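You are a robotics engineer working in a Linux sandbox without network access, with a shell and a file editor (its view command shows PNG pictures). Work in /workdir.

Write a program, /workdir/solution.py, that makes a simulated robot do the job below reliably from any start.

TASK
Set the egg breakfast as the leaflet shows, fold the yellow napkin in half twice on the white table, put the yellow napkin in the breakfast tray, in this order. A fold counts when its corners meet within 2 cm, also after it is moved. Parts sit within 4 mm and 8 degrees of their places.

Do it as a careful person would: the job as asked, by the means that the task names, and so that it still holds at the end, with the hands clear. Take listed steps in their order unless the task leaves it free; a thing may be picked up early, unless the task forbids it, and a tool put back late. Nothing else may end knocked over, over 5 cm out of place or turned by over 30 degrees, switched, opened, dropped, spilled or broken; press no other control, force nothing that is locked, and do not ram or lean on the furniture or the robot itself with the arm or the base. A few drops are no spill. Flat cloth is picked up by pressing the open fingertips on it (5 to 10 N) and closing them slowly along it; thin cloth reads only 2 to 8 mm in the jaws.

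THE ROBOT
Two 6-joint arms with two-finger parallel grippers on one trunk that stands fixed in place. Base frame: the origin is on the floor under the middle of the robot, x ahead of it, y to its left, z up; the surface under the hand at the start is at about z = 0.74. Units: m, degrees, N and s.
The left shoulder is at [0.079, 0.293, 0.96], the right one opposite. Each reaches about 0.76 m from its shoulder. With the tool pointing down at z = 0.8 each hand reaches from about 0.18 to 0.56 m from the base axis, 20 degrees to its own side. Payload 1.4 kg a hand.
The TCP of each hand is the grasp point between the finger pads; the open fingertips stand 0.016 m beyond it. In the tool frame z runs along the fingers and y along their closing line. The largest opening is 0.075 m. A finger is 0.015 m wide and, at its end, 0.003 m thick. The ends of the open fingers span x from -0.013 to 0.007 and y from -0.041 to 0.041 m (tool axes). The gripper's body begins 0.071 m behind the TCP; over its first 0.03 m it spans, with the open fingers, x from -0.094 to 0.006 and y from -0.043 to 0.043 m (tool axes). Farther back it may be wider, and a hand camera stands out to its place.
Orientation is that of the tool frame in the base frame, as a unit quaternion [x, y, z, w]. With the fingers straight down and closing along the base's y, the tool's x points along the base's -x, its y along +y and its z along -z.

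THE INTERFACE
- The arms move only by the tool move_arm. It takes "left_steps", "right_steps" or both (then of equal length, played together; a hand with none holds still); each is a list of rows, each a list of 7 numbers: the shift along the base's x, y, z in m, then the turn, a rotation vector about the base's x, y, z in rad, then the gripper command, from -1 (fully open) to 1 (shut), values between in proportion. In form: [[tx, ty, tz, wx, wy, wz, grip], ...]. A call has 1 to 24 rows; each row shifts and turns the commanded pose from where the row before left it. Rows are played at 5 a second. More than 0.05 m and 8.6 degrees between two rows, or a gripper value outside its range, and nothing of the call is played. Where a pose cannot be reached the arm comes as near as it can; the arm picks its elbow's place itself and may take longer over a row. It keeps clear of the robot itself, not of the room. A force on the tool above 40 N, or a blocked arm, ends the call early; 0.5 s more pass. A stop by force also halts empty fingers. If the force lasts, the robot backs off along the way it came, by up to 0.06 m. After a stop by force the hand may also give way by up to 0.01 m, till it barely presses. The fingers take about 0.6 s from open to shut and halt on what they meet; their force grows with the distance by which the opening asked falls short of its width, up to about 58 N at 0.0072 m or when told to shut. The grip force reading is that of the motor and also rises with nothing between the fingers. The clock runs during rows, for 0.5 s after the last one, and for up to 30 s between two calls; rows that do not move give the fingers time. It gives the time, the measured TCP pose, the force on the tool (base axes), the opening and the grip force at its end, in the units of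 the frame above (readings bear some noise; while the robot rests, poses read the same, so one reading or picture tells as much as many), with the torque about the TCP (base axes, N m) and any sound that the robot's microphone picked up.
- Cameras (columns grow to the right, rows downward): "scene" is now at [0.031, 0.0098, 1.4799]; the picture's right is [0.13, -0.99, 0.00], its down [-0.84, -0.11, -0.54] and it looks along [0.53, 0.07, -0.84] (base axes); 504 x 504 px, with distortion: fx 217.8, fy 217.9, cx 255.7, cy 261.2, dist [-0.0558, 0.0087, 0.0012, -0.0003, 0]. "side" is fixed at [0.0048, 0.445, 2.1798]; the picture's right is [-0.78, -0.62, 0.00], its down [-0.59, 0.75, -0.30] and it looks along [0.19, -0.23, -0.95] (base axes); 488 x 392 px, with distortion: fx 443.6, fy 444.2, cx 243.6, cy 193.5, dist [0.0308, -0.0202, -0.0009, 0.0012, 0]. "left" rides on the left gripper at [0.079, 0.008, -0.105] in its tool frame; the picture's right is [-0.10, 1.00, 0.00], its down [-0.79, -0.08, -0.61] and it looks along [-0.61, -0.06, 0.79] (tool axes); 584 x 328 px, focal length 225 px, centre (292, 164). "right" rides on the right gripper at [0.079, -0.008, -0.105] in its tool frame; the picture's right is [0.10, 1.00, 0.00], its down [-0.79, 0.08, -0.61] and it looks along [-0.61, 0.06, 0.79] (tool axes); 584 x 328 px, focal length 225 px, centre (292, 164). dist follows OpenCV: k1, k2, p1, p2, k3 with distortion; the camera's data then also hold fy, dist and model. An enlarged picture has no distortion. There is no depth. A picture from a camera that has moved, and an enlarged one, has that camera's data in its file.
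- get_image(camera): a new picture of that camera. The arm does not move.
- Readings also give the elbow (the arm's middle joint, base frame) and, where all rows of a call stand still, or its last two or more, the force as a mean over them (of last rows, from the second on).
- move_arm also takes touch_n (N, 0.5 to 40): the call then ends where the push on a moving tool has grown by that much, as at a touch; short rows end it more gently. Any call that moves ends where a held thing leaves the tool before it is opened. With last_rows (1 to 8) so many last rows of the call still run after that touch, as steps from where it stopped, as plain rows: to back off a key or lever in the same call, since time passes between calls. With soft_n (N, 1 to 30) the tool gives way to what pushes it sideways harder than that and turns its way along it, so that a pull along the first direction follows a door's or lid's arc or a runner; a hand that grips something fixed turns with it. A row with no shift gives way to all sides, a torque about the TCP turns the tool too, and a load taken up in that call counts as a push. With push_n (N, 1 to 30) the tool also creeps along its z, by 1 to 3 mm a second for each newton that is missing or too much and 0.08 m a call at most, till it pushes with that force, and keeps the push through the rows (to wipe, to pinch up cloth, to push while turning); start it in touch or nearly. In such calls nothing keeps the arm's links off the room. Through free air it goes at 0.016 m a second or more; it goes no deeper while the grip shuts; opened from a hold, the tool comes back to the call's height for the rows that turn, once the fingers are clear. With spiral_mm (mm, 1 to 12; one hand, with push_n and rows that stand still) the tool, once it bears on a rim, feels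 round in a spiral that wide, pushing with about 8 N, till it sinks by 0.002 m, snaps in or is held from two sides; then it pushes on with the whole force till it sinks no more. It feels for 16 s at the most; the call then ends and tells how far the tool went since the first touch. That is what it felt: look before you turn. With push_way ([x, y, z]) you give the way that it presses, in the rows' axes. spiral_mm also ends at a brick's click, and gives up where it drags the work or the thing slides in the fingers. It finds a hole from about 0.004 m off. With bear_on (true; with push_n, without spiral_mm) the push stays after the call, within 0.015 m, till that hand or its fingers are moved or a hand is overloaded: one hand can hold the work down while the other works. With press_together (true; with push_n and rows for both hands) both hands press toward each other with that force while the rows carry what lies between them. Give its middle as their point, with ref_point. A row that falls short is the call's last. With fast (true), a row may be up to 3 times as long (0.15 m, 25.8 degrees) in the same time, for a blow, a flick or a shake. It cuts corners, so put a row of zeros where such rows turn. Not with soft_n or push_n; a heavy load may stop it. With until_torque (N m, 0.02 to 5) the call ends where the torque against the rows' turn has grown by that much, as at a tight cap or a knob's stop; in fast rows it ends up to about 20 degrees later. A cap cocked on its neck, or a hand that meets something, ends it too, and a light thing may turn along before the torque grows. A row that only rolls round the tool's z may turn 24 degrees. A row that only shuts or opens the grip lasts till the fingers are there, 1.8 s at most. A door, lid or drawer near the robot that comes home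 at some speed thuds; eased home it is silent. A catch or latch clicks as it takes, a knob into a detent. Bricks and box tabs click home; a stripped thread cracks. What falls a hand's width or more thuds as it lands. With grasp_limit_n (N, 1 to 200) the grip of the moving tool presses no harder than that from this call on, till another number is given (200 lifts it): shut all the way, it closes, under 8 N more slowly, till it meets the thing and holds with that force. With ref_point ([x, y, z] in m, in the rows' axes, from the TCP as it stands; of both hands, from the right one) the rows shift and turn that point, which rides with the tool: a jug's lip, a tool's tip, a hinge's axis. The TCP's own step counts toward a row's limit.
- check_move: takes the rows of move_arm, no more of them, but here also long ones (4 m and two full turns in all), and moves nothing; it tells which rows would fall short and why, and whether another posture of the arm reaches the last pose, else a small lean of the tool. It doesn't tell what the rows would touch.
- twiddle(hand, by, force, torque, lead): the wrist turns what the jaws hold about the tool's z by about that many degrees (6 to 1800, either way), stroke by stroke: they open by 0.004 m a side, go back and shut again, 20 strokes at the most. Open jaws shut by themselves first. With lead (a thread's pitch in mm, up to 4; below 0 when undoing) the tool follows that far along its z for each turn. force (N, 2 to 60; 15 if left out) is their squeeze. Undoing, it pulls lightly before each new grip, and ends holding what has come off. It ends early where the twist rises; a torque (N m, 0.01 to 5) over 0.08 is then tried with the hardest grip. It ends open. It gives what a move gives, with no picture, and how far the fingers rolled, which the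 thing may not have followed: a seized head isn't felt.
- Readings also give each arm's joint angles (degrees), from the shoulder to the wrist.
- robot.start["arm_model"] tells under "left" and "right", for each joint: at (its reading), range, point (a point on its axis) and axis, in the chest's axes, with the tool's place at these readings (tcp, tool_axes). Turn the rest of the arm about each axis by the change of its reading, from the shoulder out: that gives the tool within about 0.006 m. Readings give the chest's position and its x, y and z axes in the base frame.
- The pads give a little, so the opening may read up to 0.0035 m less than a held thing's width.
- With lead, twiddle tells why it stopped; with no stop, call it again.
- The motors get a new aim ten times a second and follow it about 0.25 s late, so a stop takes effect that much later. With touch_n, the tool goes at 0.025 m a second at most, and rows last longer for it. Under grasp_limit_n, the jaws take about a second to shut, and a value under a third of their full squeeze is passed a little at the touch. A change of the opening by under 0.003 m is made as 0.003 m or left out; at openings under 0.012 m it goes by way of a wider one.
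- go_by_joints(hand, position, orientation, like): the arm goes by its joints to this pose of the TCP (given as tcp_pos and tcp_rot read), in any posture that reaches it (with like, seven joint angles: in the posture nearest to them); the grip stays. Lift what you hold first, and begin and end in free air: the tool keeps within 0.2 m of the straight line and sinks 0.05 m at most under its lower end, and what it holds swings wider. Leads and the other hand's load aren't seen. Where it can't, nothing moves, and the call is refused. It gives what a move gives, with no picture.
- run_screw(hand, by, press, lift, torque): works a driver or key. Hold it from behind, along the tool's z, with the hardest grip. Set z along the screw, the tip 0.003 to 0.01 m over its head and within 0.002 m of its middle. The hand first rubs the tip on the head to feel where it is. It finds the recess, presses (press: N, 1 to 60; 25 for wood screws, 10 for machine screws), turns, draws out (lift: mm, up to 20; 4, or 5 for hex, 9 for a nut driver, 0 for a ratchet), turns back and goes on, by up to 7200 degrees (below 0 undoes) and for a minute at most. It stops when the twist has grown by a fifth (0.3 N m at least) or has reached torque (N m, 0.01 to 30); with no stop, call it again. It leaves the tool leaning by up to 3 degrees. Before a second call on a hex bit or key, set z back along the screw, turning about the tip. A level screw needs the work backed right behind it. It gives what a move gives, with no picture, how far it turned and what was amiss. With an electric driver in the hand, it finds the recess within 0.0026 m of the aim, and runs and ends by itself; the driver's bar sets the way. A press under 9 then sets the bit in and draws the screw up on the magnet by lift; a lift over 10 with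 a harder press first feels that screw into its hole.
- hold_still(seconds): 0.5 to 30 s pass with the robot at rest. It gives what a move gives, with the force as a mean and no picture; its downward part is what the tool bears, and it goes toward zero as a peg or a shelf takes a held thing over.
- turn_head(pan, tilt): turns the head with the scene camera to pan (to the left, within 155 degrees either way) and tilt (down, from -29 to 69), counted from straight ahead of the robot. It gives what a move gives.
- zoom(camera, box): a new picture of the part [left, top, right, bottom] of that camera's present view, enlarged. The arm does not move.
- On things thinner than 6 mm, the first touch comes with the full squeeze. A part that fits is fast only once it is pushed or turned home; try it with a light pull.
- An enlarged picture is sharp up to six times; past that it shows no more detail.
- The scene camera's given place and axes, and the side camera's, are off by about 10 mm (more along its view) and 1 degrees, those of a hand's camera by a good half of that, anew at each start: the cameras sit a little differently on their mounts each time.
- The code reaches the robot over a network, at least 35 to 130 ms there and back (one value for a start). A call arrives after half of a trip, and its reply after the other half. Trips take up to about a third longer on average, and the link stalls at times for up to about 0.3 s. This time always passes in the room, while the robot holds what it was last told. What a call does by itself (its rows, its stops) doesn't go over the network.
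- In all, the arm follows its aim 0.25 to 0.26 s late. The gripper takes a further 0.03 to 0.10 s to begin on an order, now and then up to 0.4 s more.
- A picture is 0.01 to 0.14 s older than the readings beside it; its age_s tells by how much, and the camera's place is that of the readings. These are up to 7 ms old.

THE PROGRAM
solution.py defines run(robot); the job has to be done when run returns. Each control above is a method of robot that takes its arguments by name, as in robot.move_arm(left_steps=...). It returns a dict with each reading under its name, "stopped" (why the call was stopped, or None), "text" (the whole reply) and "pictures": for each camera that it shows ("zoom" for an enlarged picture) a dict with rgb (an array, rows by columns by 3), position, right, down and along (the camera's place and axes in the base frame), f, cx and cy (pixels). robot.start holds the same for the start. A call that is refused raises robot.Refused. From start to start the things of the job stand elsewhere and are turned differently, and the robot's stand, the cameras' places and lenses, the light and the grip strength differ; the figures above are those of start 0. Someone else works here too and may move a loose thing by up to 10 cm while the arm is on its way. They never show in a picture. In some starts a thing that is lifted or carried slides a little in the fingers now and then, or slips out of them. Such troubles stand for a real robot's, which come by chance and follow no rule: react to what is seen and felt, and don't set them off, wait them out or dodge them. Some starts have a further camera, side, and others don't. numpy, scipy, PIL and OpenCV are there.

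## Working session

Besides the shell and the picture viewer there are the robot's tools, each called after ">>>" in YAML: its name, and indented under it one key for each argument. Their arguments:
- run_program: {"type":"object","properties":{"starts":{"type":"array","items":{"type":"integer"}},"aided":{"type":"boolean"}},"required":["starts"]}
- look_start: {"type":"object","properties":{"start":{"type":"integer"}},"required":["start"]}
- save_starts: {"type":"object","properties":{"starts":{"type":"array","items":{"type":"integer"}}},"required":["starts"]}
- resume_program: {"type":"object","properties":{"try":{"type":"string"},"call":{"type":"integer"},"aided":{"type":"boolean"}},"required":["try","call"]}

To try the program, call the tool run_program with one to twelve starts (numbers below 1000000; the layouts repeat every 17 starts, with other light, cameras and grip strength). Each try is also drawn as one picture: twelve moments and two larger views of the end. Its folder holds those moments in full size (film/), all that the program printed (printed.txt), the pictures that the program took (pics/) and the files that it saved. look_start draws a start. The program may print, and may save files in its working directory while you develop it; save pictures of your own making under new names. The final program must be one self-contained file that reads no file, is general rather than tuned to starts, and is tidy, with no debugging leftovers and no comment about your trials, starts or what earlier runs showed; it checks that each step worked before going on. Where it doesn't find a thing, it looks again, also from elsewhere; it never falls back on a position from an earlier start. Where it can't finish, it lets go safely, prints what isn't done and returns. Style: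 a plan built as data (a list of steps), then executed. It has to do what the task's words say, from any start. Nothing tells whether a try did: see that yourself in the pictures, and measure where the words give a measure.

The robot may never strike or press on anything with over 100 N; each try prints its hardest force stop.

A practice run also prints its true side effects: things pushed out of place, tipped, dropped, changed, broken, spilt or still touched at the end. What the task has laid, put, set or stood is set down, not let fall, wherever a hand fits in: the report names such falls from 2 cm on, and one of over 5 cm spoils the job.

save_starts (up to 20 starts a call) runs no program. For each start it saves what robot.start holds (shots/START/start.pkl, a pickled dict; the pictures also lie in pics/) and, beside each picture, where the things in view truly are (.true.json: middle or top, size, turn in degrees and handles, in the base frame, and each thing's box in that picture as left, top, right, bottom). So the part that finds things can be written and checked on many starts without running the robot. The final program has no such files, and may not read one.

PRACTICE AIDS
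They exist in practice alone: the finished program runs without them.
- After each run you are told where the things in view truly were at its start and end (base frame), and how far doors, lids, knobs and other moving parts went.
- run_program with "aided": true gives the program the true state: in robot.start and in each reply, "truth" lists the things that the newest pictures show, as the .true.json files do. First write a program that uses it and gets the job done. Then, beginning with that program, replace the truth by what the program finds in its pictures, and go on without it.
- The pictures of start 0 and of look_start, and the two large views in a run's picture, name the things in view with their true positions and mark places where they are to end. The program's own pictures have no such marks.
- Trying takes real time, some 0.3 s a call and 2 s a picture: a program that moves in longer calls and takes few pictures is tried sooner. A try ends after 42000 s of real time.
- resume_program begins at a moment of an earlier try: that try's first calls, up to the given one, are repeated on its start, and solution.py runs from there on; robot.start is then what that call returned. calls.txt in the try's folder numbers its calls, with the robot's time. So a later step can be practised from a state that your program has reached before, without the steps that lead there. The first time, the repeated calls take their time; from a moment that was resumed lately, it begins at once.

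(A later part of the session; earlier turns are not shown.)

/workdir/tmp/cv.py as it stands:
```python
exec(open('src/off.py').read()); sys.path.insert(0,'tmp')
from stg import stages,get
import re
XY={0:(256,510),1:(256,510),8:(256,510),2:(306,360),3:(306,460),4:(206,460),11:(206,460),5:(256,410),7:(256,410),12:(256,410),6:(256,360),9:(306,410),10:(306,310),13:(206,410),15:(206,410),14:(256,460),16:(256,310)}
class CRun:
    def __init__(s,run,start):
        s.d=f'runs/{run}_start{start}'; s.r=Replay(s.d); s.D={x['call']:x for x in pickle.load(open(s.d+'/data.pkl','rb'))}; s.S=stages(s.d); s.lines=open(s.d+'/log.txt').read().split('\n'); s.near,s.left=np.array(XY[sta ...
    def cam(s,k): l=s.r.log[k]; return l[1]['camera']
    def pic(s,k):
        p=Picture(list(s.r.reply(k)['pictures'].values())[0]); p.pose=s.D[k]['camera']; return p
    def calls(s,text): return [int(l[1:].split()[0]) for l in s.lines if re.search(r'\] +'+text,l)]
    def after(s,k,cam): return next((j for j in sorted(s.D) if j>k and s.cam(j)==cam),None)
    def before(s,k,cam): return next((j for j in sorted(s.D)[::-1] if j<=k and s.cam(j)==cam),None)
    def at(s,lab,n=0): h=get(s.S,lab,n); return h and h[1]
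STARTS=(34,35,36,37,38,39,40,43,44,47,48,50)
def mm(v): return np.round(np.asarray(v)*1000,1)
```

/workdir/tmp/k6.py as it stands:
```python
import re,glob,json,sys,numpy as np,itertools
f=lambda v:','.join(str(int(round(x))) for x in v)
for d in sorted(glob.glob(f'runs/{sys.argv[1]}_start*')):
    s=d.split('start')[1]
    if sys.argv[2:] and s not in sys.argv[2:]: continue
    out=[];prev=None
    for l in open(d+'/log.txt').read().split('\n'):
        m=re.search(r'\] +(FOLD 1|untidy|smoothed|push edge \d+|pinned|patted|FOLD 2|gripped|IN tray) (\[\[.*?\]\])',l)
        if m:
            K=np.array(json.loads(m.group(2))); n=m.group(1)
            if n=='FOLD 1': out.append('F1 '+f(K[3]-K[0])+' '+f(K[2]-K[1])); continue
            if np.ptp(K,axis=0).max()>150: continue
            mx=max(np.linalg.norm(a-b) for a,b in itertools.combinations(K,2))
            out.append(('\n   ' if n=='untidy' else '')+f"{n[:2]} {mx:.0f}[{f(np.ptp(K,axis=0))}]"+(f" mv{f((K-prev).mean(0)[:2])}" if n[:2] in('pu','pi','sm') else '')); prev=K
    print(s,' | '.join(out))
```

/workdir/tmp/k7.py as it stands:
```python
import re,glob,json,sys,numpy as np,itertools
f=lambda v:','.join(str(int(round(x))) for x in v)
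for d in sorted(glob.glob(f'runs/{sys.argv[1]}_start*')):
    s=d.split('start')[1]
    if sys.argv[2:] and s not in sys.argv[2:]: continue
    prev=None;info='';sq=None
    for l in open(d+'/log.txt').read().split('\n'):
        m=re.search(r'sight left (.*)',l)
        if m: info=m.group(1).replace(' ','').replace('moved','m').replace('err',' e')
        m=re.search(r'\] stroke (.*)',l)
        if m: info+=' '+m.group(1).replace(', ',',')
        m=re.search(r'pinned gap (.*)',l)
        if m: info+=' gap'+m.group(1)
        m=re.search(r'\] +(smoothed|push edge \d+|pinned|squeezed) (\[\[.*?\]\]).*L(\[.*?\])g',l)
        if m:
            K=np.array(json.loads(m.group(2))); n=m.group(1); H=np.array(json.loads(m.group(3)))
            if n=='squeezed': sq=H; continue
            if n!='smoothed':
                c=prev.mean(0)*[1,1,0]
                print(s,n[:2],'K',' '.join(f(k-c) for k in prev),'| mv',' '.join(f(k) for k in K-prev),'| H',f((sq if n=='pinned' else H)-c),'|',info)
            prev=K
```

>>> run_program:
  starts: [221,223,225,226,227,230,231,232,234,235,236,237]
  aided: true

```text
start 221: the program ran to its end; ended at 519 s after 311 calls; force stops 0; side effects: none; picture: runs/034_start221/film.png
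truly, at the start (base frame, m): breakfast tray middle [0.46, -0.02, 0.751], turned -96.0 degrees; egg cup middle [0.412, -0.222, 0.765], turned -91.0 degrees; brown boiled egg middle [0.511, -0.377, 0.768], turned -163.0 degrees; egg cup middle [0.43, -0.41, 0.761], turned 118.0 degrees; white boiled egg middle [0.487, -0.223, 0.776], turned -91.0 degrees; salt shaker middle [0.562, -0.225, 0.772], turned -91.0 degrees; pepper shaker middle [0.561, -0.292, 0.772], turned -91.0 degrees; wooden egg spoon middle [0.331, -0.255, 0.756], turned -91.0 degrees; yellow napkin middle [0.44, 0.292, 0.742], its own corners [[0.619, 0.116, 0.74], [0.619, 0.469, 0.74], [0.259, 0.466, 0.74], [0.259, 0.116, 0.74]], 100% lying open; white table top [0.596, -0.19, 0.74], turned 90.0 degrees; breakfast tray top [0.403, -0.014, 0.746], turned -96.0 degrees; egg cup tray middle [0.436, -0.257, 0.748], turned -91.0 degrees
truly, at the end (base frame, m): breakfast tray middle [0.462, -0.023, 0.751], turned -96.0 degrees; egg cup middle [0.412, -0.222, 0.765], turned -91.0 degrees; brown boiled egg middle [0.511, -0.377, 0.768], turned -163.0 degrees; egg cup middle [0.43, -0.41, 0.761], turned 118.0 degrees; white boiled egg middle [0.487, -0.223, 0.776], turned -91.0 degrees; salt shaker middle [0.562, -0.225, 0.772], turned -91.0 degrees; pepper shaker middle [0.561, -0.292, 0.772], turned -91.0 degrees; wooden egg spoon middle [0.331, -0.255, 0.756], turned -91.0 degrees; yellow napkin middle [0.382, 0.023, 0.754], its own corners [[0.324, 0.093, 0.749], [0.327, 0.092, 0.75], [0.32, 0.088, 0.755], [0.322, 0.085, 0.752]], 21% lying open; white table top [0.596, -0.19, 0.74], turned 90.0 degrees; breakfast tray top [0.404, -0.017, 0.746], turned -96.0 degrees

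start 223: the program ran to its end; ended at 515 s after 318 calls; force stops 0; side effects: none; picture: runs/034_start223/film.png
truly, at the start (base frame, m): breakfast tray middle [0.522, -0.155, 0.751], turned -84.0 degrees; egg cup middle [0.528, -0.554, 0.761], turned 168.0 degrees; brown boiled egg middle [0.538, -0.445, 0.776], turned -94.0 degrees; egg cup middle [0.465, -0.41, 0.765], turned 130.0 degrees; white boiled egg middle [0.542, -0.377, 0.776], turned -94.0 degrees; salt shaker middle [0.617, -0.382, 0.772], turned -94.0 degrees; pepper shaker middle [0.613, -0.45, 0.772], turned -94.0 degrees; wooden egg spoon middle [0.385, -0.401, 0.756], turned -94.0 degrees; yellow napkin middle [0.515, 0.129, 0.742], its own corners [[0.693, -0.049, 0.74], [0.696, 0.305, 0.74], [0.336, 0.304, 0.74], [0.333, -0.045, 0.74]], 100% lying open; white table top [0.646, -0.34, 0.74], turned 90.0 degrees; breakfast tray top [0.465, -0.162, 0.746], turned -84.0 degrees; egg cup tray middle [0.49, -0.407, 0.748], turned -94.0 degrees
truly, at the end (base frame, m): breakfast tray middle [0.523, -0.16, 0.751], turned -83.0 degrees; egg cup middle [0.528, -0.554, 0.761], turned 168.0 degrees; brown boiled egg middle [0.538, -0.445, 0.776], turned -94.0 degrees; egg cup middle [0.465, -0.41, 0.765], turned 130.0 degrees; white boiled egg middle [0.542, -0.377, 0.776], turned -94.0 degrees; salt shaker middle [0.617, -0.382, 0.772], turned -94.0 degrees; pepper shaker middle [0.613, -0.45, 0.772], turned -94.0 degrees; wooden egg spoon middle [0.385, -0.401, 0.756], turned -94.0 degrees; yellow napkin middle [0.449, -0.158, 0.753], its own corners [[0.372, -0.106, 0.747], [0.369, -0.116, 0.752], [0.359, -0.116, 0.746], [0.374, -0.111, 0.747]], 23% lying open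; white table top [0.646, -0.34, 0.74], turned 90.0 degrees; breakfast tray top [0.466, -0.167, 0.746], turned -83.0 degrees

start 225: the program ran to its end; ended at 503 s after 302 calls; force stops 0; side effects: none; picture: runs/034_start225/film.png
truly, at the start (base frame, m): breakfast tray middle [0.393, -0.063, 0.751], turned -92.0 degrees; egg cup middle [0.384, -0.296, 0.765], turned 29.0 degrees; brown boiled egg middle [0.45, -0.438, 0.768], turned 110.0 degrees; egg cup middle [0.37, -0.423, 0.761], turned -35.0 degrees; white boiled egg middle [0.461, -0.27, 0.776], turned -89.0 degrees; salt shaker middle [0.536, -0.268, 0.772], turned -89.0 degrees; pepper shaker middle [0.537, -0.336, 0.772], turned -89.0 degrees; wooden egg spoon middle [0.306, -0.308, 0.756], turned -89.0 degrees; yellow napkin middle [0.409, 0.259, 0.742], its own corners [[0.607, 0.104, 0.74], [0.567, 0.456, 0.74], [0.21, 0.412, 0.74], [0.249, 0.064, 0.74]], 100% lying open; white table top [0.546, -0.24, 0.74], turned 90.0 degrees; breakfast tray top [0.336, -0.061, 0.746], turned -92.0 degrees; egg cup tray middle [0.411, -0.305, 0.748], turned -89.0 degrees
truly, at the end (base frame, m): breakfast tray middle [0.392, -0.07, 0.751], turned -91.0 degrees; egg cup middle [0.384, -0.296, 0.765], turned 29.0 degrees; brown boiled egg middle [0.45, -0.438, 0.768], turned 110.0 degrees; egg cup middle [0.37, -0.423, 0.761], turned -35.0 degrees; white boiled egg middle [0.461, -0.27, 0.776], turned -89.0 degrees; salt shaker middle [0.536, -0.268, 0.772], turned -89.0 degrees; pepper shaker middle [0.537, -0.336, 0.772], turned -89.0 degrees; wooden egg spoon middle [0.306, -0.308, 0.756], turned -89.0 degrees; yellow napkin middle [0.309, -0.038, 0.755], its own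 corners [[0.25, 0.006, 0.747], [0.24, 0.017, 0.75], [0.25, 0.013, 0.75], [0.248, 0.005, 0.746]], 21% lying open; white table top [0.546, -0.24, 0.74], turned 90.0 degrees; breakfast tray top [0.335, -0.068, 0.746], turned -91.0 degrees
truly, parts that move: door lever turns from 0 (shut) to 40 (open) degrees: -0 at the start, -0 to -0 on the way, -0 at the end

start 226: the program ran to its end; ended at 510 s after 309 calls; force stops 0; side effects: none; picture: runs/034_start226/film.png
truly, at the start (base frame, m): breakfast tray middle [0.479, -0.115, 0.751], turned -90.0 degrees; egg cup middle [0.425, -0.315, 0.765], turned -91.0 degrees; brown boiled egg middle [0.51, -0.504, 0.768], turned 26.0 degrees; egg cup middle [0.423, -0.383, 0.765], turned -91.0 degrees; white boiled egg middle [0.5, -0.317, 0.776], turned -91.0 degrees; salt shaker middle [0.575, -0.319, 0.772], turned -91.0 degrees; pepper shaker middle [0.573, -0.387, 0.772], turned -91.0 degrees; wooden egg spoon middle [0.344, -0.348, 0.756], turned -91.0 degrees; yellow napkin middle [0.443, 0.202, 0.742], its own corners [[0.612, 0.016, 0.74], [0.632, 0.369, 0.74], [0.273, 0.386, 0.74], [0.252, 0.038, 0.74]], 100% lying open; white table top [0.596, -0.29, 0.74], turned 90.0 degrees; breakfast tray top [0.421, -0.115, 0.746], turned -90.0 degrees; egg cup tray middle [0.449, -0.35, 0.748], turned -91.0 degrees
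truly, at the end (base frame, m): breakfast tray middle [0.479, -0.115, 0.751], turned -90.0 degrees; egg cup middle [0.425, -0.315, 0.765], turned -91.0 degrees; brown boiled egg middle [0.51, -0.504, 0.768], turned 26.0 degrees; egg cup middle [0.423, -0.383, 0.765], turned -91.0 degrees; white boiled egg middle [0.5, -0.317, 0.776], turned -91.0 degrees; salt shaker middle [0.575, -0.319, 0.772], turned -91.0 degrees; pepper shaker middle [0.573, -0.387, 0.772], turned -91.0 degrees; wooden egg spoon middle [0.344, -0.348, 0.756], turned -91.0 degrees; yellow napkin middle [0.407, -0.101, 0.753], its own corners [[0.349, -0.049, 0.751], [0.335, -0.048, 0.751], [0.337, -0.053, 0.749], [0.343, -0.056, 0.747]], 23% lying open; white table top [0.596, -0.29, 0.74], turned 90.0 degrees; breakfast tray top [0.421, -0.115, 0.746], turned -90.0 degrees

start 227: the program ran to its end; ended at 480 s after 301 calls; force stops 0; side effects: none; picture: runs/034_start227/film.png
truly, at the start (base frame, m): breakfast tray middle [0.467, -0.162, 0.751], turned -89.0 degrees; egg cup middle [0.482, -0.537, 0.761], turned -26.0 degrees; brown boiled egg middle [0.508, -0.444, 0.776], turned -90.0 degrees; egg cup middle [0.407, -0.39, 0.765], turned 98.0 degrees; white boiled egg middle [0.407, -0.529, 0.768], turned 108.0 degrees; salt shaker middle [0.583, -0.376, 0.772], turned -90.0 degrees; pepper shaker middle [0.583, -0.444, 0.772], turned -90.0 degrees; wooden egg spoon middle [0.353, -0.41, 0.756], turned -90.0 degrees; yellow napkin middle [0.442, 0.173, 0.742], its own corners [[0.633, 0.011, 0.74], [0.608, 0.363, 0.74], [0.25, 0.334, 0.74], [0.274, -0.014, 0.74]], 100% lying open; white table top [0.596, -0.34, 0.74], turned 90.0 degrees; breakfast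 tray top [0.409, -0.162, 0.746], turned -89.0 degrees; egg cup tray middle [0.458, -0.41, 0.748], turned -90.0 degrees
truly, at the end (base frame, m): breakfast tray middle [0.467, -0.162, 0.751], turned -89.0 degrees; egg cup middle [0.482, -0.537, 0.761], turned -26.0 degrees; brown boiled egg middle [0.508, -0.444, 0.776], turned -90.0 degrees; egg cup middle [0.407, -0.39, 0.765], turned 98.0 degrees; white boiled egg middle [0.407, -0.529, 0.768], turned 108.0 degrees; salt shaker middle [0.583, -0.376, 0.772], turned -90.0 degrees; pepper shaker middle [0.583, -0.444, 0.772], turned -90.0 degrees; wooden egg spoon middle [0.353, -0.41, 0.756], turned -90.0 degrees; yellow napkin middle [0.403, -0.145, 0.753], its own corners [[0.353, -0.098, 0.746], [0.346, -0.092, 0.751], [0.35, -0.093, 0.751], [0.352, -0.098, 0.747]], 19% lying open; white table top [0.596, -0.34, 0.74], turned 90.0 degrees; breakfast tray top [0.409, -0.162, 0.746], turned -89.0 degrees; egg cup tray middle [0.458, -0.41, 0.748], turned -90.0 degrees

start 230: the program ran to its end; ended at 446 s after 270 calls; force stops 0; side effects: none; picture: runs/034_start230/film.png
truly, at the start (base frame, m): breakfast tray middle [0.526, -0.123, 0.751], turned -92.0 degrees; egg cup middle [0.513, -0.317, 0.765], turned -172.0 degrees; brown boiled egg middle [0.451, -0.481, 0.768], turned -64.0 degrees; egg cup middle [0.496, -0.393, 0.765], turned -89.0 degrees; white boiled egg middle [0.549, -0.484, 0.768], turned -4.0 degrees; salt shaker middle [0.645, -0.323, 0.772], turned -89.0 degrees; pepper shaker middle [0.646, -0.391, 0.772], turned -89.0 degrees; wooden egg spoon middle [0.416, -0.36, 0.756], turned -89.0 degrees; yellow napkin middle [0.529, 0.217, 0.742],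 its own corners [[0.695, 0.029, 0.74], [0.72, 0.382, 0.74], [0.361, 0.403, 0.74], [0.336, 0.055, 0.74]], 100% lying open; white table top [0.646, -0.29, 0.74], turned 90.0 degrees; breakfast tray top [0.469, -0.121, 0.746], turned -92.0 degrees; egg cup tray middle [0.521, -0.359, 0.748], turned -89.0 degrees
truly, at the end (base frame, m): breakfast tray middle [0.526, -0.123, 0.751], turned -92.0 degrees; egg cup middle [0.513, -0.317, 0.765], turned -172.0 degrees; brown boiled egg middle [0.451, -0.481, 0.768], turned -64.0 degrees; egg cup middle [0.496, -0.393, 0.765], turned -89.0 degrees; white boiled egg middle [0.549, -0.484, 0.768], turned -4.0 degrees; salt shaker middle [0.645, -0.323, 0.772], turned -89.0 degrees; pepper shaker middle [0.646, -0.391, 0.772], turned -89.0 degrees; wooden egg spoon middle [0.416, -0.36, 0.756], turned -89.0 degrees; yellow napkin middle [0.457, -0.098, 0.753], its own corners [[0.406, -0.041, 0.746], [0.389, -0.043, 0.747], [0.396, -0.048, 0.75], [0.407, -0.044, 0.747]], 23% lying open; white table top [0.646, -0.29, 0.74], turned 90.0 degrees; breakfast tray top [0.469, -0.121, 0.746], turned -92.0 degrees

start 231: the program ran to its end; ended at 449 s after 280 calls; force stops 0; side effects: none; picture: runs/034_start231/film.png
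truly, at the start (base frame, m): breakfast tray middle [0.525, -0.217, 0.751], turned -93.0 degrees; egg cup middle [0.482, -0.416, 0.765], turned -89.0 degrees; brown boiled egg middle [0.56, -0.587, 0.768], turned 35.0 degrees; egg cup middle [0.452, -0.602, 0.761], turned 121.0 degrees; white boiled egg middle [0.512, -0.475, 0.772], turned -4.0 degrees; salt shaker middle [0.632, -0.412, 0.772], turned -89.0 degrees; pepper shaker middle [0.634, -0.48, 0.772], turned -89.0 degrees; wooden egg spoon middle [0.403, -0.453, 0.756], turned -89.0 degrees; yellow napkin middle [0.523, 0.123, 0.742], its own corners [[0.702, -0.053, 0.74], [0.703, 0.3, 0.74], [0.343, 0.298, 0.74], [0.341, -0.052, 0.74]], 100% lying open; white table top [0.646, -0.39, 0.74], turned 90.0 degrees; breakfast tray top [0.467, -0.214, 0.746], turned -93.0 degrees; egg cup tray middle [0.508, -0.45, 0.748], turned -89.0 degrees
truly, at the end (base frame, m): breakfast tray middle [0.525, -0.217, 0.751], turned -93.0 degrees; egg cup middle [0.482, -0.416, 0.765], turned -89.0 degrees; brown boiled egg middle [0.56, -0.587, 0.768], turned 35.0 degrees; egg cup middle [0.452, -0.602, 0.761], turned 121.0 degrees; white boiled egg middle [0.512, -0.475, 0.772], turned -4.0 degrees; salt shaker middle [0.632, -0.412, 0.772], turned -89.0 degrees; pepper shaker middle [0.634, -0.48, 0.772], turned -89.0 degrees; wooden egg spoon middle [0.403, -0.453, 0.756], turned -89.0 degrees; yellow napkin middle [0.456, -0.193, 0.753], its own corners [[0.394, -0.138, 0.747], [0.389, -0.137, 0.753], [0.384, -0.152, 0.748], [0.392, -0.134, 0.746]], 23% lying open; white table top [0.646, -0.39, 0.74], turned 90.0 degrees; breakfast tray top [0.467, -0.214, 0.746], turned -93.0 degrees

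start 232: the program ran to its end; ended at 460 s after 287 calls; force stops 0; side effects: none; picture: runs/034_start232/film.png
truly, at the start (base frame, m): breakfast tray middle [0.406, -0.057, 0.751], turned -89.0 degrees; egg cup middle [0.394, -0.274, 0.765], turned 153.0 degrees; brown boiled egg middle [0.356, -0.457, 0.768], turned 4.0 degrees; egg cup middle [0.39, -0.349, 0.765], turned -87.0 degrees; white boiled egg middle [0.427, -0.465, 0.768], turned 31.0 degrees; salt shaker middle [0.536, -0.274, 0.772], turned -87.0 degrees; pepper shaker middle [0.54, -0.342, 0.772], turned -87.0 degrees; wooden egg spoon middle [0.308, -0.32, 0.756], turned -87.0 degrees; yellow napkin middle [0.393, 0.259, 0.742], its own corners [[0.582, 0.094, 0.74], [0.562, 0.447, 0.74], [0.203, 0.422, 0.74], [0.223, 0.074, 0.74]], 100% lying open; white table top [0.546, -0.24, 0.74], turned 90.0 degrees; breakfast tray top [0.349, -0.058, 0.746], turned -89.0 degrees; egg cup tray middle [0.413, -0.314, 0.748], turned -87.0 degrees
truly, at the end (base frame, m): breakfast tray middle [0.4, -0.086, 0.751], turned -90.0 degrees; egg cup middle [0.394, -0.274, 0.765], turned 153.0 degrees; brown boiled egg middle [0.356, -0.457, 0.768], turned 4.0 degrees; egg cup middle [0.39, -0.349, 0.765], turned -87.0 degrees; white boiled egg middle [0.427, -0.465, 0.768], turned 31.0 degrees; salt shaker middle [0.536, -0.274, 0.772], turned -87.0 degrees; pepper shaker middle [0.54, -0.342, 0.772], turned -87.0 degrees; wooden egg spoon middle [0.308, -0.32, 0.756], turned -87.0 degrees; yellow napkin middle [0.325, -0.05, 0.757], its own corners [[0.277, 0.023, 0.746], [0.265, 0.01, 0.755], [0.268, 0.012, 0.749], [0.272, 0.028, 0.747]], 21% lying open; white table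 top [0.546, -0.24, 0.74], turned 90.0 degrees; breakfast tray top [0.342, -0.085, 0.746], turned -90.0 degrees

start 234: the program ran to its end; ended at 468 s after 288 calls; force stops 0; side effects: none; picture: runs/034_start234/film.png
truly, at the start (base frame, m): breakfast tray middle [0.41, -0.108, 0.751], turned 92.0 degrees; egg cup middle [0.356, -0.319, 0.765], turned -115.0 degrees; brown boiled egg middle [0.384, -0.514, 0.768], turned 157.0 degrees; egg cup middle [0.456, -0.465, 0.761], turned 6.0 degrees; white boiled egg middle [0.454, -0.322, 0.776], turned -92.0 degrees; salt shaker middle [0.529, -0.324, 0.772], turned -92.0 degrees; pepper shaker middle [0.527, -0.392, 0.772], turned -92.0 degrees; wooden egg spoon middle [0.298, -0.351, 0.756], turned -92.0 degrees; yellow napkin middle [0.421, 0.199, 0.742], its own corners [[0.6, 0.023, 0.74], [0.601, 0.376, 0.74], [0.24, 0.373, 0.74], [0.24, 0.024, 0.74]], 100% lying open; white table top [0.546, -0.29, 0.74], turned 90.0 degrees; breakfast tray top [0.467, -0.106, 0.746], turned 92.0 degrees; egg cup tray middle [0.403, -0.354, 0.748], turned -92.0 degrees; leaflet middle [0.738, -0.011, 0.873], turned -99.0 degrees
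truly, at the end (base frame, m): breakfast tray middle [0.41, -0.108, 0.751], turned 92.0 degrees; egg cup middle [0.356, -0.319, 0.765], turned -115.0 degrees; brown boiled egg middle [0.384, -0.514, 0.768], turned 157.0 degrees; egg cup middle [0.456, -0.465, 0.761], turned 6.0 degrees; white boiled egg middle [0.454, -0.322, 0.776], turned -92.0 degrees; salt shaker middle [0.529, -0.324, 0.772], turned -92.0 degrees; pepper shaker middle [0.527, -0.392, 0.772], turned -92.0 degrees; wooden egg spoon middle [0.298, -0.351, 0.756], turned -92.0 degrees; yellow napkin middle [0.45, -0.091, 0.756], its own corners [[0.396, -0.033, 0.746], [0.383, -0.031, 0.746], [0.387, -0.039, 0.748], [0.4, -0.024, 0.746]], 20% lying open; white table top [0.546, -0.29, 0.74], turned 90.0 degrees; breakfast tray top [0.467, -0.106, 0.746], turned 92.0 degrees; egg cup tray middle [0.403, -0.354, 0.748], turned -92.0 degrees
truly, parts that move: door lever turns from 0 (shut) to 40 (open) degrees: -0 at the start, -0 to -0 on the way, -0 at the end

start 235: the program ran to its end; ended at 412 s after 252 calls; force stops 1, the hardest at 40 N; side effects: none; picture: runs/034_start235/film.png
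truly, at the start (base frame, m): breakfast tray middle [0.477, -0.071, 0.751], turned 92.0 degrees; egg cup middle [0.405, -0.352, 0.765], turned 90.0 degrees; brown boiled egg middle [0.398, -0.307, 0.765], turned 53.0 degrees; egg cup middle [0.5, -0.441, 0.761], turned 12.0 degrees; white boiled egg middle [0.428, -0.456, 0.768], turned -26.0 degrees; salt shaker middle [0.583, -0.276, 0.772], turned -90.0 degrees; pepper shaker middle [0.583, -0.344, 0.772], turned -90.0 degrees; wooden egg spoon middle [0.353, -0.311, 0.756], turned -90.0 degrees; yellow napkin middle [0.471, 0.249, 0.742], its own corners [[0.65, 0.073, 0.74], [0.651, 0.426, 0.74], [0.29, 0.423, 0.74], [0.29, 0.074, 0.74]], 100% lying open; white table top [0.596, -0.24, 0.74], turned 90.0 degrees; breakfast tray top [0.535, -0.069, 0.746], turned 92.0 degrees; egg cup tray middle [0.458, -0.31, 0.748], turned -90.0 degrees
truly, at the end (base frame, m): breakfast tray middle [0.477, -0.071, 0.751], turned 92.0 degrees; egg cup middle [0.405, -0.352, 0.765], turned 90.0 degrees; brown boiled egg middle [0.398, -0.307, 0.765], turned 53.0 degrees; egg cup middle [0.5, -0.441, 0.761], turned 12.0 degrees; white boiled egg middle [0.428, -0.456, 0.768], turned -26.0 degrees; salt shaker middle [0.583, -0.276, 0.772], turned -90.0 degrees; pepper shaker middle [0.583, -0.344, 0.772], turned -90.0 degrees; wooden egg spoon middle [0.353, -0.311, 0.756], turned -90.0 degrees; yellow napkin middle [0.532, -0.062, 0.754], its own corners [[0.462, -0.011, 0.749], [0.46, 0.002, 0.75], [0.46, -0.007, 0.753], [0.461, 0.002, 0.75]], 22% lying open; white table top [0.596, -0.24, 0.74], turned 90.0 degrees; breakfast tray top [0.535, -0.069, 0.746], turned 92.0 degrees; egg cup tray middle [0.458, -0.31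, 0.748], turned -90.0 degrees; leaflet middle [0.804, 0.001, 0.873], turned -95.0 degrees
ended: the left arm cannot reach there

start 236: the program ran to its end; ended at 445 s after 278 calls; force stops 0; side effects: none; picture: runs/034_start236/film.png
truly, at the start (base frame, m): breakfast tray middle [0.404, -0.137, 0.751], turned -93.0 degrees; egg cup middle [0.366, -0.323, 0.765], turned -89.0 degrees; brown boiled egg middle [0.453, -0.458, 0.768], turned -81.0 degrees; egg cup middle [0.364, -0.451, 0.761], turned -74.0 degrees; white boiled egg middle [0.441, -0.322, 0.776], turned -89.0 degrees; salt shaker middle [0.516, -0.32, 0.772], turned -89.0 degrees; pepper shaker middle [0.517, -0.388, 0.772], turned -89.0 degrees; wooden egg spoon middle [0.286, -0.358, 0.756], turned -89.0 degrees; yellow napkin middle [0.408, 0.222, 0.742], its own corners [[0.581, 0.04, 0.74], [0.593, 0.393, 0.74], [0.234, 0.402, 0.74], [0.221, 0.053, 0.74]], 100% lying open; white table top [0.546, -0.29, 0.74], turned 90.0 degrees; breakfast tray top [0.347, -0.134, 0.746], turned -93.0 degrees; egg cup tray middle [0.391, -0.356, 0.748], turned -89.0 degrees
truly, at the end (base frame, m): breakfast tray middle [0.404, -0.137, 0.751], turned -93.0 degrees; egg cup middle [0.366, -0.323, 0.765], turned -89.0 degrees; brown boiled egg middle [0.453, -0.458, 0.768], turned -81.0 degrees; egg cup middle [0.364, -0.451, 0.761], turned -74.0 degrees; white boiled egg middle [0.441, -0.322, 0.776], turned -89.0 degrees; salt shaker middle [0.516, -0.32, 0.772], turned -89.0 degrees; pepper shaker middle [0.517, -0.388, 0.772], turned -89.0 degrees; wooden egg spoon middle [0.286, -0.358, 0.756], turned -89.0 degrees; yellow napkin middle [0.324, -0.113, 0.756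], its own corners [[0.262, -0.069, 0.747], [0.267, -0.053, 0.749], [0.263, -0.061, 0.749], [0.269, -0.055, 0.749]], 21% lying open; white table top [0.546, -0.29, 0.74], turned 90.0 degrees; breakfast tray top [0.347, -0.134, 0.746], turned -93.0 degrees; egg cup tray middle [0.391, -0.356, 0.748], turned -89.0 degrees
truly, parts that move: door lever turns from 0 (shut) to 40 (open) degrees: -0 at the start, -0 to -0 on the way, -0 at the end

start 237: the program ran to its end; ended at 501 s after 302 calls; force stops 0; side effects: none; picture: runs/034_start237/film.png
truly, at the start (base frame, m): breakfast tray middle [0.495, -0.242, 0.751], turned -92.0 degrees; egg cup middle [0.439, -0.506, 0.765], turned 89.0 degrees; brown boiled egg middle [0.508, -0.494, 0.776], turned -90.0 degrees; egg cup middle [0.479, -0.614, 0.761], turned 131.0 degrees; white boiled egg middle [0.508, -0.426, 0.776], turned -90.0 degrees; salt shaker middle [0.583, -0.426, 0.772], turned -90.0 degrees; pepper shaker middle [0.583, -0.494, 0.772], turned -90.0 degrees; wooden egg spoon middle [0.353, -0.46, 0.756], turned -90.0 degrees; yellow napkin middle [0.473, 0.113, 0.742], its own corners [[0.623, -0.089, 0.74], [0.678, 0.26, 0.74], [0.321, 0.312, 0.74], [0.267, -0.033, 0.74]], 100% lying open; white table top [0.596, -0.39, 0.74], turned 90.0 degrees; breakfast tray top [0.437, -0.24, 0.746], turned -92.0 degrees; egg cup tray middle [0.458, -0.46, 0.748], turned -90.0 degrees
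truly, at the end (base frame, m): breakfast tray middle [0.495, -0.242, 0.751], turned -92.0 degrees; egg cup middle [0.439, -0.506, 0.765], turned 89.0 degrees; brown boiled egg middle [0.508, -0.494, 0.776], turned -90.0 degrees; egg cup middle [0.479, -0.614, 0.761], turned 131.0 degrees; white boiled egg middle [0.508, -0.426, 0.776], turned -90.0 degrees; salt shaker middle [0.583, -0.426, 0.772], turned -90.0 degrees; pepper shaker middle [0.583, -0.494, 0.772], turned -90.0 degrees; wooden egg spoon middle [0.353, -0.46, 0.756], turned -90.0 degrees; yellow napkin middle [0.444, -0.237, 0.76], its own corners [[0.366, -0.166, 0.746], [0.528, -0.315, 0.746], [0.355, -0.178, 0.746], [0.359, -0.171, 0.746]], 25% lying open; white table top [0.596, -0.39, 0.74], turned 90.0 degrees; breakfast tray top [0.438, -0.24, 0.746], turned -92.0 degrees; egg cup tray middle [0.458, -0.46, 0.748], turned -90.0 degrees
```

```bash
cd /workdir; python3 tmp/k6.py 034; grep -h "ENDED\|TROUBLE" runs/034_start*/log.txt
```

```text
221 F1 -12,14,10 -2,2,2 | 
   un 21[15,10,21] | sm 20[15,12,13] mv-2,-2 | pi 17[14,7,10] mv0,4 | pi 21[17,2,15] mv-2,-1 | pi 9[3,6,7] mv-6,-1 | pa 9[4,6,7] | FO 9[4,6,7] | gr 6[6,4,3] | 
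   un 10[5,6,8] | sm 9[6,7,6] mv0,-1 | pi 10[5,7,7] mv-8,4 | pi 13[5,8,10] mv-6,3 | pi 16[5,9,14] mv1,8 | pa 9[7,8,6] | IN 9[7,8,6]
223 F1 9,5,1 7,-3,1 | 
   un 20[17,17,3] | sm 20[18,17,2] mv0,0 | pi 17[17,11,3] mv-2,2 | pi 19[15,11,1] mv-2,-3 | pi 18[8,17,3] mv-6,2 | pa 19[6,18,1] | FO 19[6,18,1] | gr 18[17,6,7] | 
   un 18[15,10,4] | sm 19[15,11,3] mv-2,-2 | pi 21[15,15,8] mv-10,-1 | pi 21[14,15,9] mv-9,-4 | pi 16[14,10,7] mv-5,2 | pa 16[15,10,6] | IN 16[15,10,6]
225 F1 -6,4,7 -2,-2,0 | 
   un 7[5,2,5] | sm 6[5,2,3] mv0,0 | pi 9[1,9,2] mv-1,3 | pi 7[2,6,4] mv-2,-4 | pi 12[7,6,8] mv-6,0 | pa 12[7,9,7] | FO 12[7,9,7] | gr 12[6,10,6] | 
   un 10[8,6,10] | sm 12[9,10,8] mv-6,4 | pi 13[9,10,3] mv-4,0 | pi 14[10,10,4] mv-9,2 | pi 13[9,11,5] mv-3,2 | pa 15[10,12,4] | IN 15[10,12,4]
226 F1 3,6,6 -3,-4,2 | 
   un 7[4,3,7] | sm 6[5,4,1] mv-1,1 | pi 9[7,7,6] mv2,-2 | pi 12[10,8,7] mv-3,-2 | pi 14[5,10,13] mv-3,0 | pa 13[7,11,10] | FO 13[7,11,10] | gr 14[13,9,6] | 
   un 14[13,4,10] | sm 14[13,4,10] mv-1,0 | pi 13[11,7,8] mv-2,-1 | pi 12[10,9,5] mv-1,-2 | pi 15[14,8,9] mv-2,-3 | pa 14[14,8,4] | IN 14[14,8,4]
227 F1 -5,2,0 3,-9,1 | 
   un 15[4,13,11] | sm 14[5,13,4] mv0,0 | pi 9[7,8,1] mv-4,2 | pi 8[8,2,1] mv0,4 | pi 15[7,13,3] mv0,1 | pa 19[13,14,3] | FO 19[13,14,3] | gr 25[8,22,10] | 
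   un 13[10,9,5] | sm 14[10,11,2] mv0,0 | pi 12[5,11,4] mv3,-2 | pi 11[2,11,6] mv-5,-2 | pi 8[4,5,6] mv-3,2 | pa 10[7,6,5] | IN 10[7,6,5]
230 F1 2,1,2 6,2,0 | 
   un 23[10,13,20] | sm 20[9,13,15] mv0,0 | pi 15[9,3,14] mv-2,2 | pi 11[10,7,4] mv2,8 | pi 10[8,7,6] mv-7,3 | pa 11[9,9,3] | FO 11[9,9,3] | gr 12[10,9,5] | 
   un 14[9,9,11] | sm 12[10,10,3] mv-2,0 | pi 15[10,12,8] mv-4,-2 | pi 18[10,13,9] mv-7,0 | pi 11[11,5,4] mv0,4 | pa 18[18,7,4] | IN 18[18,7,4]
231 F1 -1,9,5 4,1,1 | 
   un 18[15,5,10] | sm 18[16,6,8] mv0,0 | pi 24[24,3,5] mv0,0 | pi 20[20,9,8] mv0,-6 | pi 20[20,9,8] mv-12,-4 | pa 20[20,7,7] | FO 20[20,7,7] | gr 19[10,17,5] | 
   un 22[12,21,10] | sm 21[11,20,6] mv-2,-1 | pi 22[12,19,12] mv-6,-2 | pi 22[11,19,11] mv-8,-2 | pi 19[9,18,9] mv-3,-3 | pa 20[10,18,7] | IN 20[10,18,7]
232 F1 10,-1,10 3,4,5 | 
   un 31[11,18,26] | sm 27[15,16,15] mv-2,-2 | pi 20[15,5,13] mv-2,-4 | pi 20[15,7,13] mv-2,-4 | pi 20[15,7,13] mv0,0 | pa 18[16,9,8] | FO 18[16,9,8] | gr 16[10,15,5] | 
   un 16[6,14,11] | sm 17[7,16,11] mv-6,2 | pi 17[8,17,7] mv-6,-1 | pi 22[9,18,14] mv-2,0 | pi 22[9,18,14] mv0,0 | pa 21[12,18,9] | IN 21[12,18,9]
234 F1 -6,6,14 -2,-4,5 | 
   un 17[15,8,7] | sm 18[16,9,3] mv-1,0 | pi 18[16,8,1] mv-2,4 | pi 19[17,13,1] mv-1,5 | pi 20[17,13,1] mv-4,4 | pa 20[17,15,1] | FO 20[17,15,1] | gr 21[18,15,9] | 
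   un 20[12,15,14] | sm 20[12,16,10] mv-1,0 | pi 20[10,18,4] mv-4,0 | pi 24[19,18,2] mv-6,-1 | pi 21[18,15,2] mv-2,4 | pa 20[17,15,2] | IN 20[17,15,2]
235 F1 -5,12,11 -2,-2,3 | 
   un 12[9,8,8] | sm 12[8,9,6] mv0,0 | pi 8[8,5,2] mv0,-3 | pi 8[7,7,4] mv-1,-3 | pi 13[12,6,4] mv-9,3 | pa 16[13,10,3] | FO 16[13,10,3] | gr 19[7,18,6] | 
   un 15[3,14,5]
236 F1 -13,8,-3 4,-1,1 | 
   un 23[22,10,6] | sm 23[22,10,6] mv-1,0 | pi 29[24,4,22] mv2,1 | pi 28[26,6,20] mv0,0 | pi 27[26,6,11] mv-11,-1 | pa 27[26,2,7] | FO 27[26,2,7] | gr 26[17,21,4] | 
   un 25[17,21,17] | sm 24[17,21,15] mv-1,-1 | pi 21[6,21,10] mv-1,-1 | pi 23[8,22,8] mv-5,0 | pi 18[8,15,7] mv-4,2 | pa 17[7,16,2] | IN 17[7,16,2]
237 F1 -14,10,14 -14,-2,0 | 
   un 39[35,15,24] | sm 34[31,11,8] mv-2,-2 | pi 36[35,6,6] mv-2,-1 | pi 33[31,7,7] mv-1,-4 | pi 25[24,8,4] mv-8,-6 | pa 24[23,9,3] | FO 24[23,9,3] | gr 15[10,14,6]
[252 t=412 r=2787] ENDED the left arm cannot reach there
```

```bash
cd /workdir; sed -i "s/m=re.search(r'sight left (.\*)',l)/m=re.search(r'sight [lr][a-z]* (.*)',l)/; s/\.\*L(\\\\\[\.\*?\\\\\])g/.*[LR](\\\\[.*?\\\\])g/" tmp/k7.py; grep -n "re.search" tmp/k7.py; python3 tmp/k7.py 034 231 232 234 236 237 223 | sed 's/ tilt.*//' | cut -c1-190; cat tmp/lab.py tmp/ov2.py
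```

```text
8:        m=re.search(r'sight [lr][a-z]* (.*)',l)
10:        m=re.search(r'\] stroke (.*)',l)
12:        m=re.search(r'pinned gap (.*)',l)
14:        m=re.search(r'\] +(smoothed|push edge \d+|pinned|squeezed) (\[\[.*?\]\]).*[LR](\[.*?\])g',l)
223 pi K -8,1,0 0,-1,0 10,-8,0 -2,9,2 | mv 0,0,0 -5,0,3 -1,6,0 -2,0,-1 | H 12,8,3 | m[-1,1] e[-3,-5] gap27.2
223 pi K -6,-1,0 -2,-3,3 10,-4,0 -2,7,1 | mv -1,2,0 -3,-1,-2 -3,-6,0 -3,-7,0 | H -2,8,3 | m[-2,0] e[-4,-5] gap26.3
223 pi K -5,4,0 -3,-1,1 10,-7,0 -2,3,1 | mv -2,6,0 -6,-2,2 -11,0,0 -4,4,0 | H 5,-1,3 | m[-3,-7] e[-8,-9] gap26.4
223 pi K 6,4,6 -2,0,9 -9,-6,6 4,2,7 | mv -9,1,0 -12,-2,5 -9,-3,0 -10,-1,-1 | H 12,-6,11 | m[1,11] e[-6,13] gap25.9
223 pi K 7,7,6 -4,-1,14 -8,-8,6 4,3,6 | mv -10,-3,0 -8,-5,1 -9,-3,0 -10,-3,0 | H 10,6,11 | m[-9,-1] e[-10,10] gap27.4
223 pi K 6,7,6 -2,-3,15 -8,-8,6 4,3,6 | mv -8,1,1 -2,1,-2 -6,6,0 -3,0,1 | H 14,3,11 | m[-2,3] e[-5,12] gap26.0
231 pi K -5,-1,0 2,3,6 10,-3,8 -6,1,0 | mv 0,2,0 -2,-5,-1 4,4,-6 -4,-1,1 | H 10,14,2 | m[2,-1] e[-3,-1] gap26.4
231 pi K -5,1,0 0,-2,5 14,1,2 -10,0,1 | mv 2,-1,0 -2,-7,3 -2,-9,1 2,-5,0 | H -7,13,2 | m[-6,0] e[-5,-1] gap26.5
231 pi K -3,6,0 -2,-4,8 12,-2,3 -8,0,1 | mv -11,-4,0 -13,-4,0 -12,-4,0 -12,-4,0 | H -10,12,3 | m[-11,0] e[-19,4] gap25.5
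231 pi K 6,5,6 0,2,12 -5,-13,8 -1,7,6 | mv -5,-1,1 -6,-3,6 -6,-1,1 -8,-2,0 | H 10,-7,8 | m[-4,1] e[-3,7] gap26.1
231 pi K 7,6,7 0,0,18 -5,-12,9 -3,6,6 | mv -9,-1,0 -9,-1,-1 -8,-2,0 -7,-3,0 | H 9,4,8 | m[-6,1] e[0,10] gap26.1
231 pi K 6,6,7 0,1,17 -4,-13,9 -2,5,6 | mv -6,-7,0 -3,-2,-2 -4,-2,-1 0,-2,0 | H 8,-10,8 | m[-5,-4] e[2,9] gap25.9
232 pi K -3,0,0 3,5,15 7,6,15 -8,-10,0 | mv -2,-3,2 -2,-8,-2 -3,-7,-3 -3,4,0 | H 11,9,5 | m[-2,-2] e[-2,1] gap25.6
232 pi K -2,0,2 4,0,13 7,2,12 -8,-3,0 | mv -2,0,2 -4,-7,0 -2,-7,1 -2,-2,0 | H 2,12,4 | m[-2,4] e[-1,1] gap25.6
232 pi K -2,4,4 2,-3,13 7,-1,13 -8,-1,0 | mv 0,0,0 0,0,0 0,0,0 0,0,0 | H 1,5,18 | m[-7,-6] e[-6,-3] gap27.1
232 pi K 4,3,9 2,-7,15 -4,-6,17 -2,9,20 | mv -4,1,1 -9,-2,-1 -5,-1,-4 -7,-1,-3 | H 8,-17,16 | m[-17,-3] e[-12,0] gap27.8
232 pi K 6,5,10 -1,-8,14 -2,-6,13 -2,9,17 | mv -4,1,-4 -6,0,6 -1,0,-1 4,1,-4 | H 15,-7,15 | m[0,-1] e[-8,-2] gap25.6
232 pi K 4,6,6 -6,-8,20 -2,-6,12 4,10,13 | mv 0,0,0 0,0,0 0,0,0 0,0,0 | H 10,4,30 | m[2,11] e[-2,8] gap27.3
234 pi K -1,3,0 4,-1,3 7,-5,1 -9,4,1 | mv -1,4,0 -3,5,-2 -1,5,0 -1,4,0 | H 6,13,2 | m[-2,5] e[-4,-6] gap26.6
234 pi K -1,2,0 2,-1,1 7,-5,1 -9,3,1 | mv 0,6,0 -2,-1,-1 0,7,0 -1,8,0 | H -2,16,2 | m[-1,3] e[-4,-8] gap25.6
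234 pi K 0,3,0 1,-7,0 8,-3,1 -9,6,1 | mv 0,5,0 -5,4,1 -6,2,-1 -6,4,-1 | H 14,-5,3 | m[6,-7] e[-6,-9] gap26.6
234 pi K 3,-3,6 -6,2,16 -3,-7,13 6,9,6 | mv -2,1,0 -3,-1,-6 -4,-1,-3 -6,1,0 | H 8,-11,7 | m[-5,-5] e[-6,9] gap27.0
234 pi K 5,-2,6 -5,1,10 -3,-8,10 4,10,6 | mv -7,-1,0 -9,-2,-4 -8,-1,-2 1,-1,0 | H 21,12,7 | m[12,12] e[-1,13] gap27.7
234 pi K 4,-2,6 -8,0,6 -6,-8,8 10,10,6 | mv -1,5,0 -2,5,0 -1,5,0 -3,2,0 | H 18,0,7 | m[1,-2] e[-1,12] gap27.4
236 pi K 14,-5,0 -3,5,6 -2,-1,1 -8,1,0 | mv 3,5,0 2,-2,16 2,2,7 1,-2,0 | H 16,12,3 | m[-1,2] e[0,-4] gap27.9
236 pi K 15,-1,0 -3,2,22 -2,0,8 -9,-2,0 | mv 2,-1,0 0,-4,-2 -2,0,-2 0,6,0 | H 7,14,3 | m[4,2] e[3,0] gap26.6
236 pi K 17,-2,0 -3,-2,20 -4,0,6 -9,4,0 | mv -12,0,0 -17,-1,-9 -3,-1,-2 -12,-1,0 | H 12,-6,3 | m[3,-13] e[1,-15] gap25.6
236 pi K -1,-10,6 11,4,21 -4,-4,8 -6,11,6 | mv -2,-2,1 -8,1,-5 2,-1,6 3,-2,0 | H 12,-4,8 | m[1,0] e[0,7] gap25.6
236 pi K -2,-11,7 4,6,16 -1,-4,14 -2,10,6 | mv -7,-1,0 -6,0,-2 -7,0,0 1,0,0 | H 17,9,8 | m[3,2] e[0,11] gap26.1
236 pi K -4,-12,7 3,6,14 -3,-4,14 4,10,6 | mv -4,6,0 -5,3,0 -4,5,0 -4,-4,2 | H 9,-5,7 | m[-4,-6] e[-5,5] gap25.6
237 pi K -4,-5,0 16,6,8 2,5,5 -14,-5,0 | mv 1,6,0 -2,-7,-2 -1,-4,-1 -6,0,0 | H -2,12,4 | m[1,-3] e[-6,0] gap27.2
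237 pi K -2,2,0 16,0,6 4,2,4 -18,-4,0 | mv -1,-5,0 -4,-7,1 1,-7,-1 0,4,0 | H -8,10,5 | m[0,0] e[0,0] gap27.4
237 pi K -2,1,0 14,-3,7 6,-1,3 -18,4,0 | mv -10,-3,0 -10,-3,-3 -9,-3,1 -3,-14,0 | H -16,15,5 | m[-13,6] e[-14,2] gap27.8
237 pi K -36,40,7 121,-112,6 -41,30,16 -45,43,6 | mv -5,1,-1 -1,1,0 -9,-2,-5 -4,-2,0 | H -31,39,11 | m[-1,4] e[2,17] gap27.4
237 pi K -36,41,6 125,-111,6 -45,28,11 -44,41,6 | mv -7,0,0 -3,7,0 -8,-1,-5 -8,1,0 | H -31,47,10 | m[-5,-2] e[1,17] gap26.7
237 pi K -36,40,6 128,-106,6 -46,26,6 -46,40,6 | mv 0,6,0 -4,2,0 -1,9,0 3,0,0 | H -34,36,11 | m[-6,-2] e[3,14] gap26.6
# python3 tmp/lab.py RUN scale cols "label1,label2" starts...   scene zooms by label (label:n = n-th such); label+L / label+R = next hand picture
import sys,re,pickle,glob,cv2,numpy as np
run,scale,cols,labels=sys.argv[1],float(sys.argv[2]),int(sys.argv[3]),sys.argv[4].split(','); ims=[]
for s in sys.argv[5:]:
    d=f'runs/{run}_start{s}'; log=pickle.load(open(d+'/log.pkl','rb')); files=sorted(glob.glob(d+'/pics/*.png')); nums=sorted({int(f.split('/')[-1].split('_')[0]) for f in files})
    ks=[k for k,l in enumerate(log) if l[2].get('pictures')]; num=dict(zip(ks,nums)) if len(ks)==len(nums) else dict(zip(ks[::-1],nums[::-1]))
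    lines=open(d+'/log.txt').read().split('\n')
    for lab in labels:
        m=re.match(r'([^:+<]+)(?::(-?\d+))?(?:([+<])([LR])(\d*))?$',lab); name,n,way,hand,skip=m.groups(); n=int(n or 0); skip=int(skip or 0)
        hit=[int(l[1:].split()[0]) for l in lines if re.search(r'\] +'+re.escape(name)+r' \[\[',l)] or [int(l[1:].split()[0]) for l in lines if '] '+name in l]
        im=None
        if len(hit)>max(n,-n-1):
            k=hit[n]; cam='zoom'
            if hand:
                cam=dict(L='left',R='right')[hand]; c=[j for j in ks if cam in log[j][2]['pictures'] and (j>k if way=='+' else j<=k)]; c=c if way=='+' else c[::-1]; k=c[skip] if len(c)>skip else None
            if k in num:
                im=cv2.imread(f'{d}/pics/{num[k]:03d}_{cam}.png')
        if im is None: im=np.zeros((8,8,3),np.uint8)
        else:
            if hand: im=im[:,40:544]
            im=cv2.resize(im,None,fx=scale,fy=scale,interpolation=cv2.INTER_AREA if scale<=1 else cv2.INTER_CUBIC); cv2.putText(im,f'{s} {lab} {num[k]}',(2,12),0,.45,(0,0,255),1)
        ims.append(im)
rows=[ims[i:i+cols] for i in range(0,len(ims),cols)]; w=max(i.shape[1] for i in ims); M=[]
for r in rows:
    R=np.zeros((max(i.shape[0] for i in r),cols*w,3),np.uint8)
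    for k,i in enumerate(r): R[:i.shape[0],k*w:k*w+i.shape[1]]=i
    M.append(R)
cv2.imwrite('tmp/m.png',np.vstack(M))
# python3 tmp/ov2.py RUN half_mm px cols "idx,idx" starts... : top views (rectified) of the L pictures taken by tidy; x up, y left
exec(open('tmp/cv.py').read())
run,half,size,cols=sys.argv[1],int(sys.argv[2]),int(sys.argv[3]),int(sys.argv[4]); idx=[int(i) for i in sys.argv[5].split(',')]; ims=[]
for s in sys.argv[6:]:
    r=CRun(run,int(s)); first_=r.calls(r'untidy \[\[')[0]; ks=sorted({r.before(k,'left') for k in r.calls('sight left') if k>=first_-4})
    for i in idx:
        im=np.zeros((size,size,3),np.uint8)
        if i<len(ks):
            k=ks[i]; p=r.pic(k); K=r.D[k]['K']; c=K.mean(0); c[2]=K[:,2].min()+.001; g=np.linspace(half,-half,size)*MM
            P=c+lattice(g[:,None]*X,g[:,None]*Y); px=p.project(P).reshape(size,size,2).astype(np.float32)-.5
            im=cv2.remap(p.rgb[...,::-1].copy(),px[...,0],px[...,1],cv2.INTER_CUBIC)
            for j,q in enumerate(p.onto(p.project(K),c[2])):
                q=tuple(int(size/2-v/MM*size/2/half) for v in (q-c)[[1,0]]); col=[(0,0,255),(255,0,0),(0,160,0),(255,0,255)][j]; cv2.circle(im,q,3,col,1); cv2.putText(im,str(j),(q[0]+4,q[1]-3),0,.4,col,1)
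        cv2.putText(im,f'{s} {i}',(2,12),0,.45,(0,0,255),1); ims.append(im)
while len(ims)%cols: ims.append(0*ims[0])
cv2.imwrite('tmp/m.png',np.vstack([np.hstack(ims[i:i+cols]) for i in range(0,len(ims),cols)]))
```

```bash
cd /workdir; python3 tmp/ov2.py 034 45 230 5 0,1,2,3,4 231 234 236 237 232 && echo ok
```

```text
ok
```

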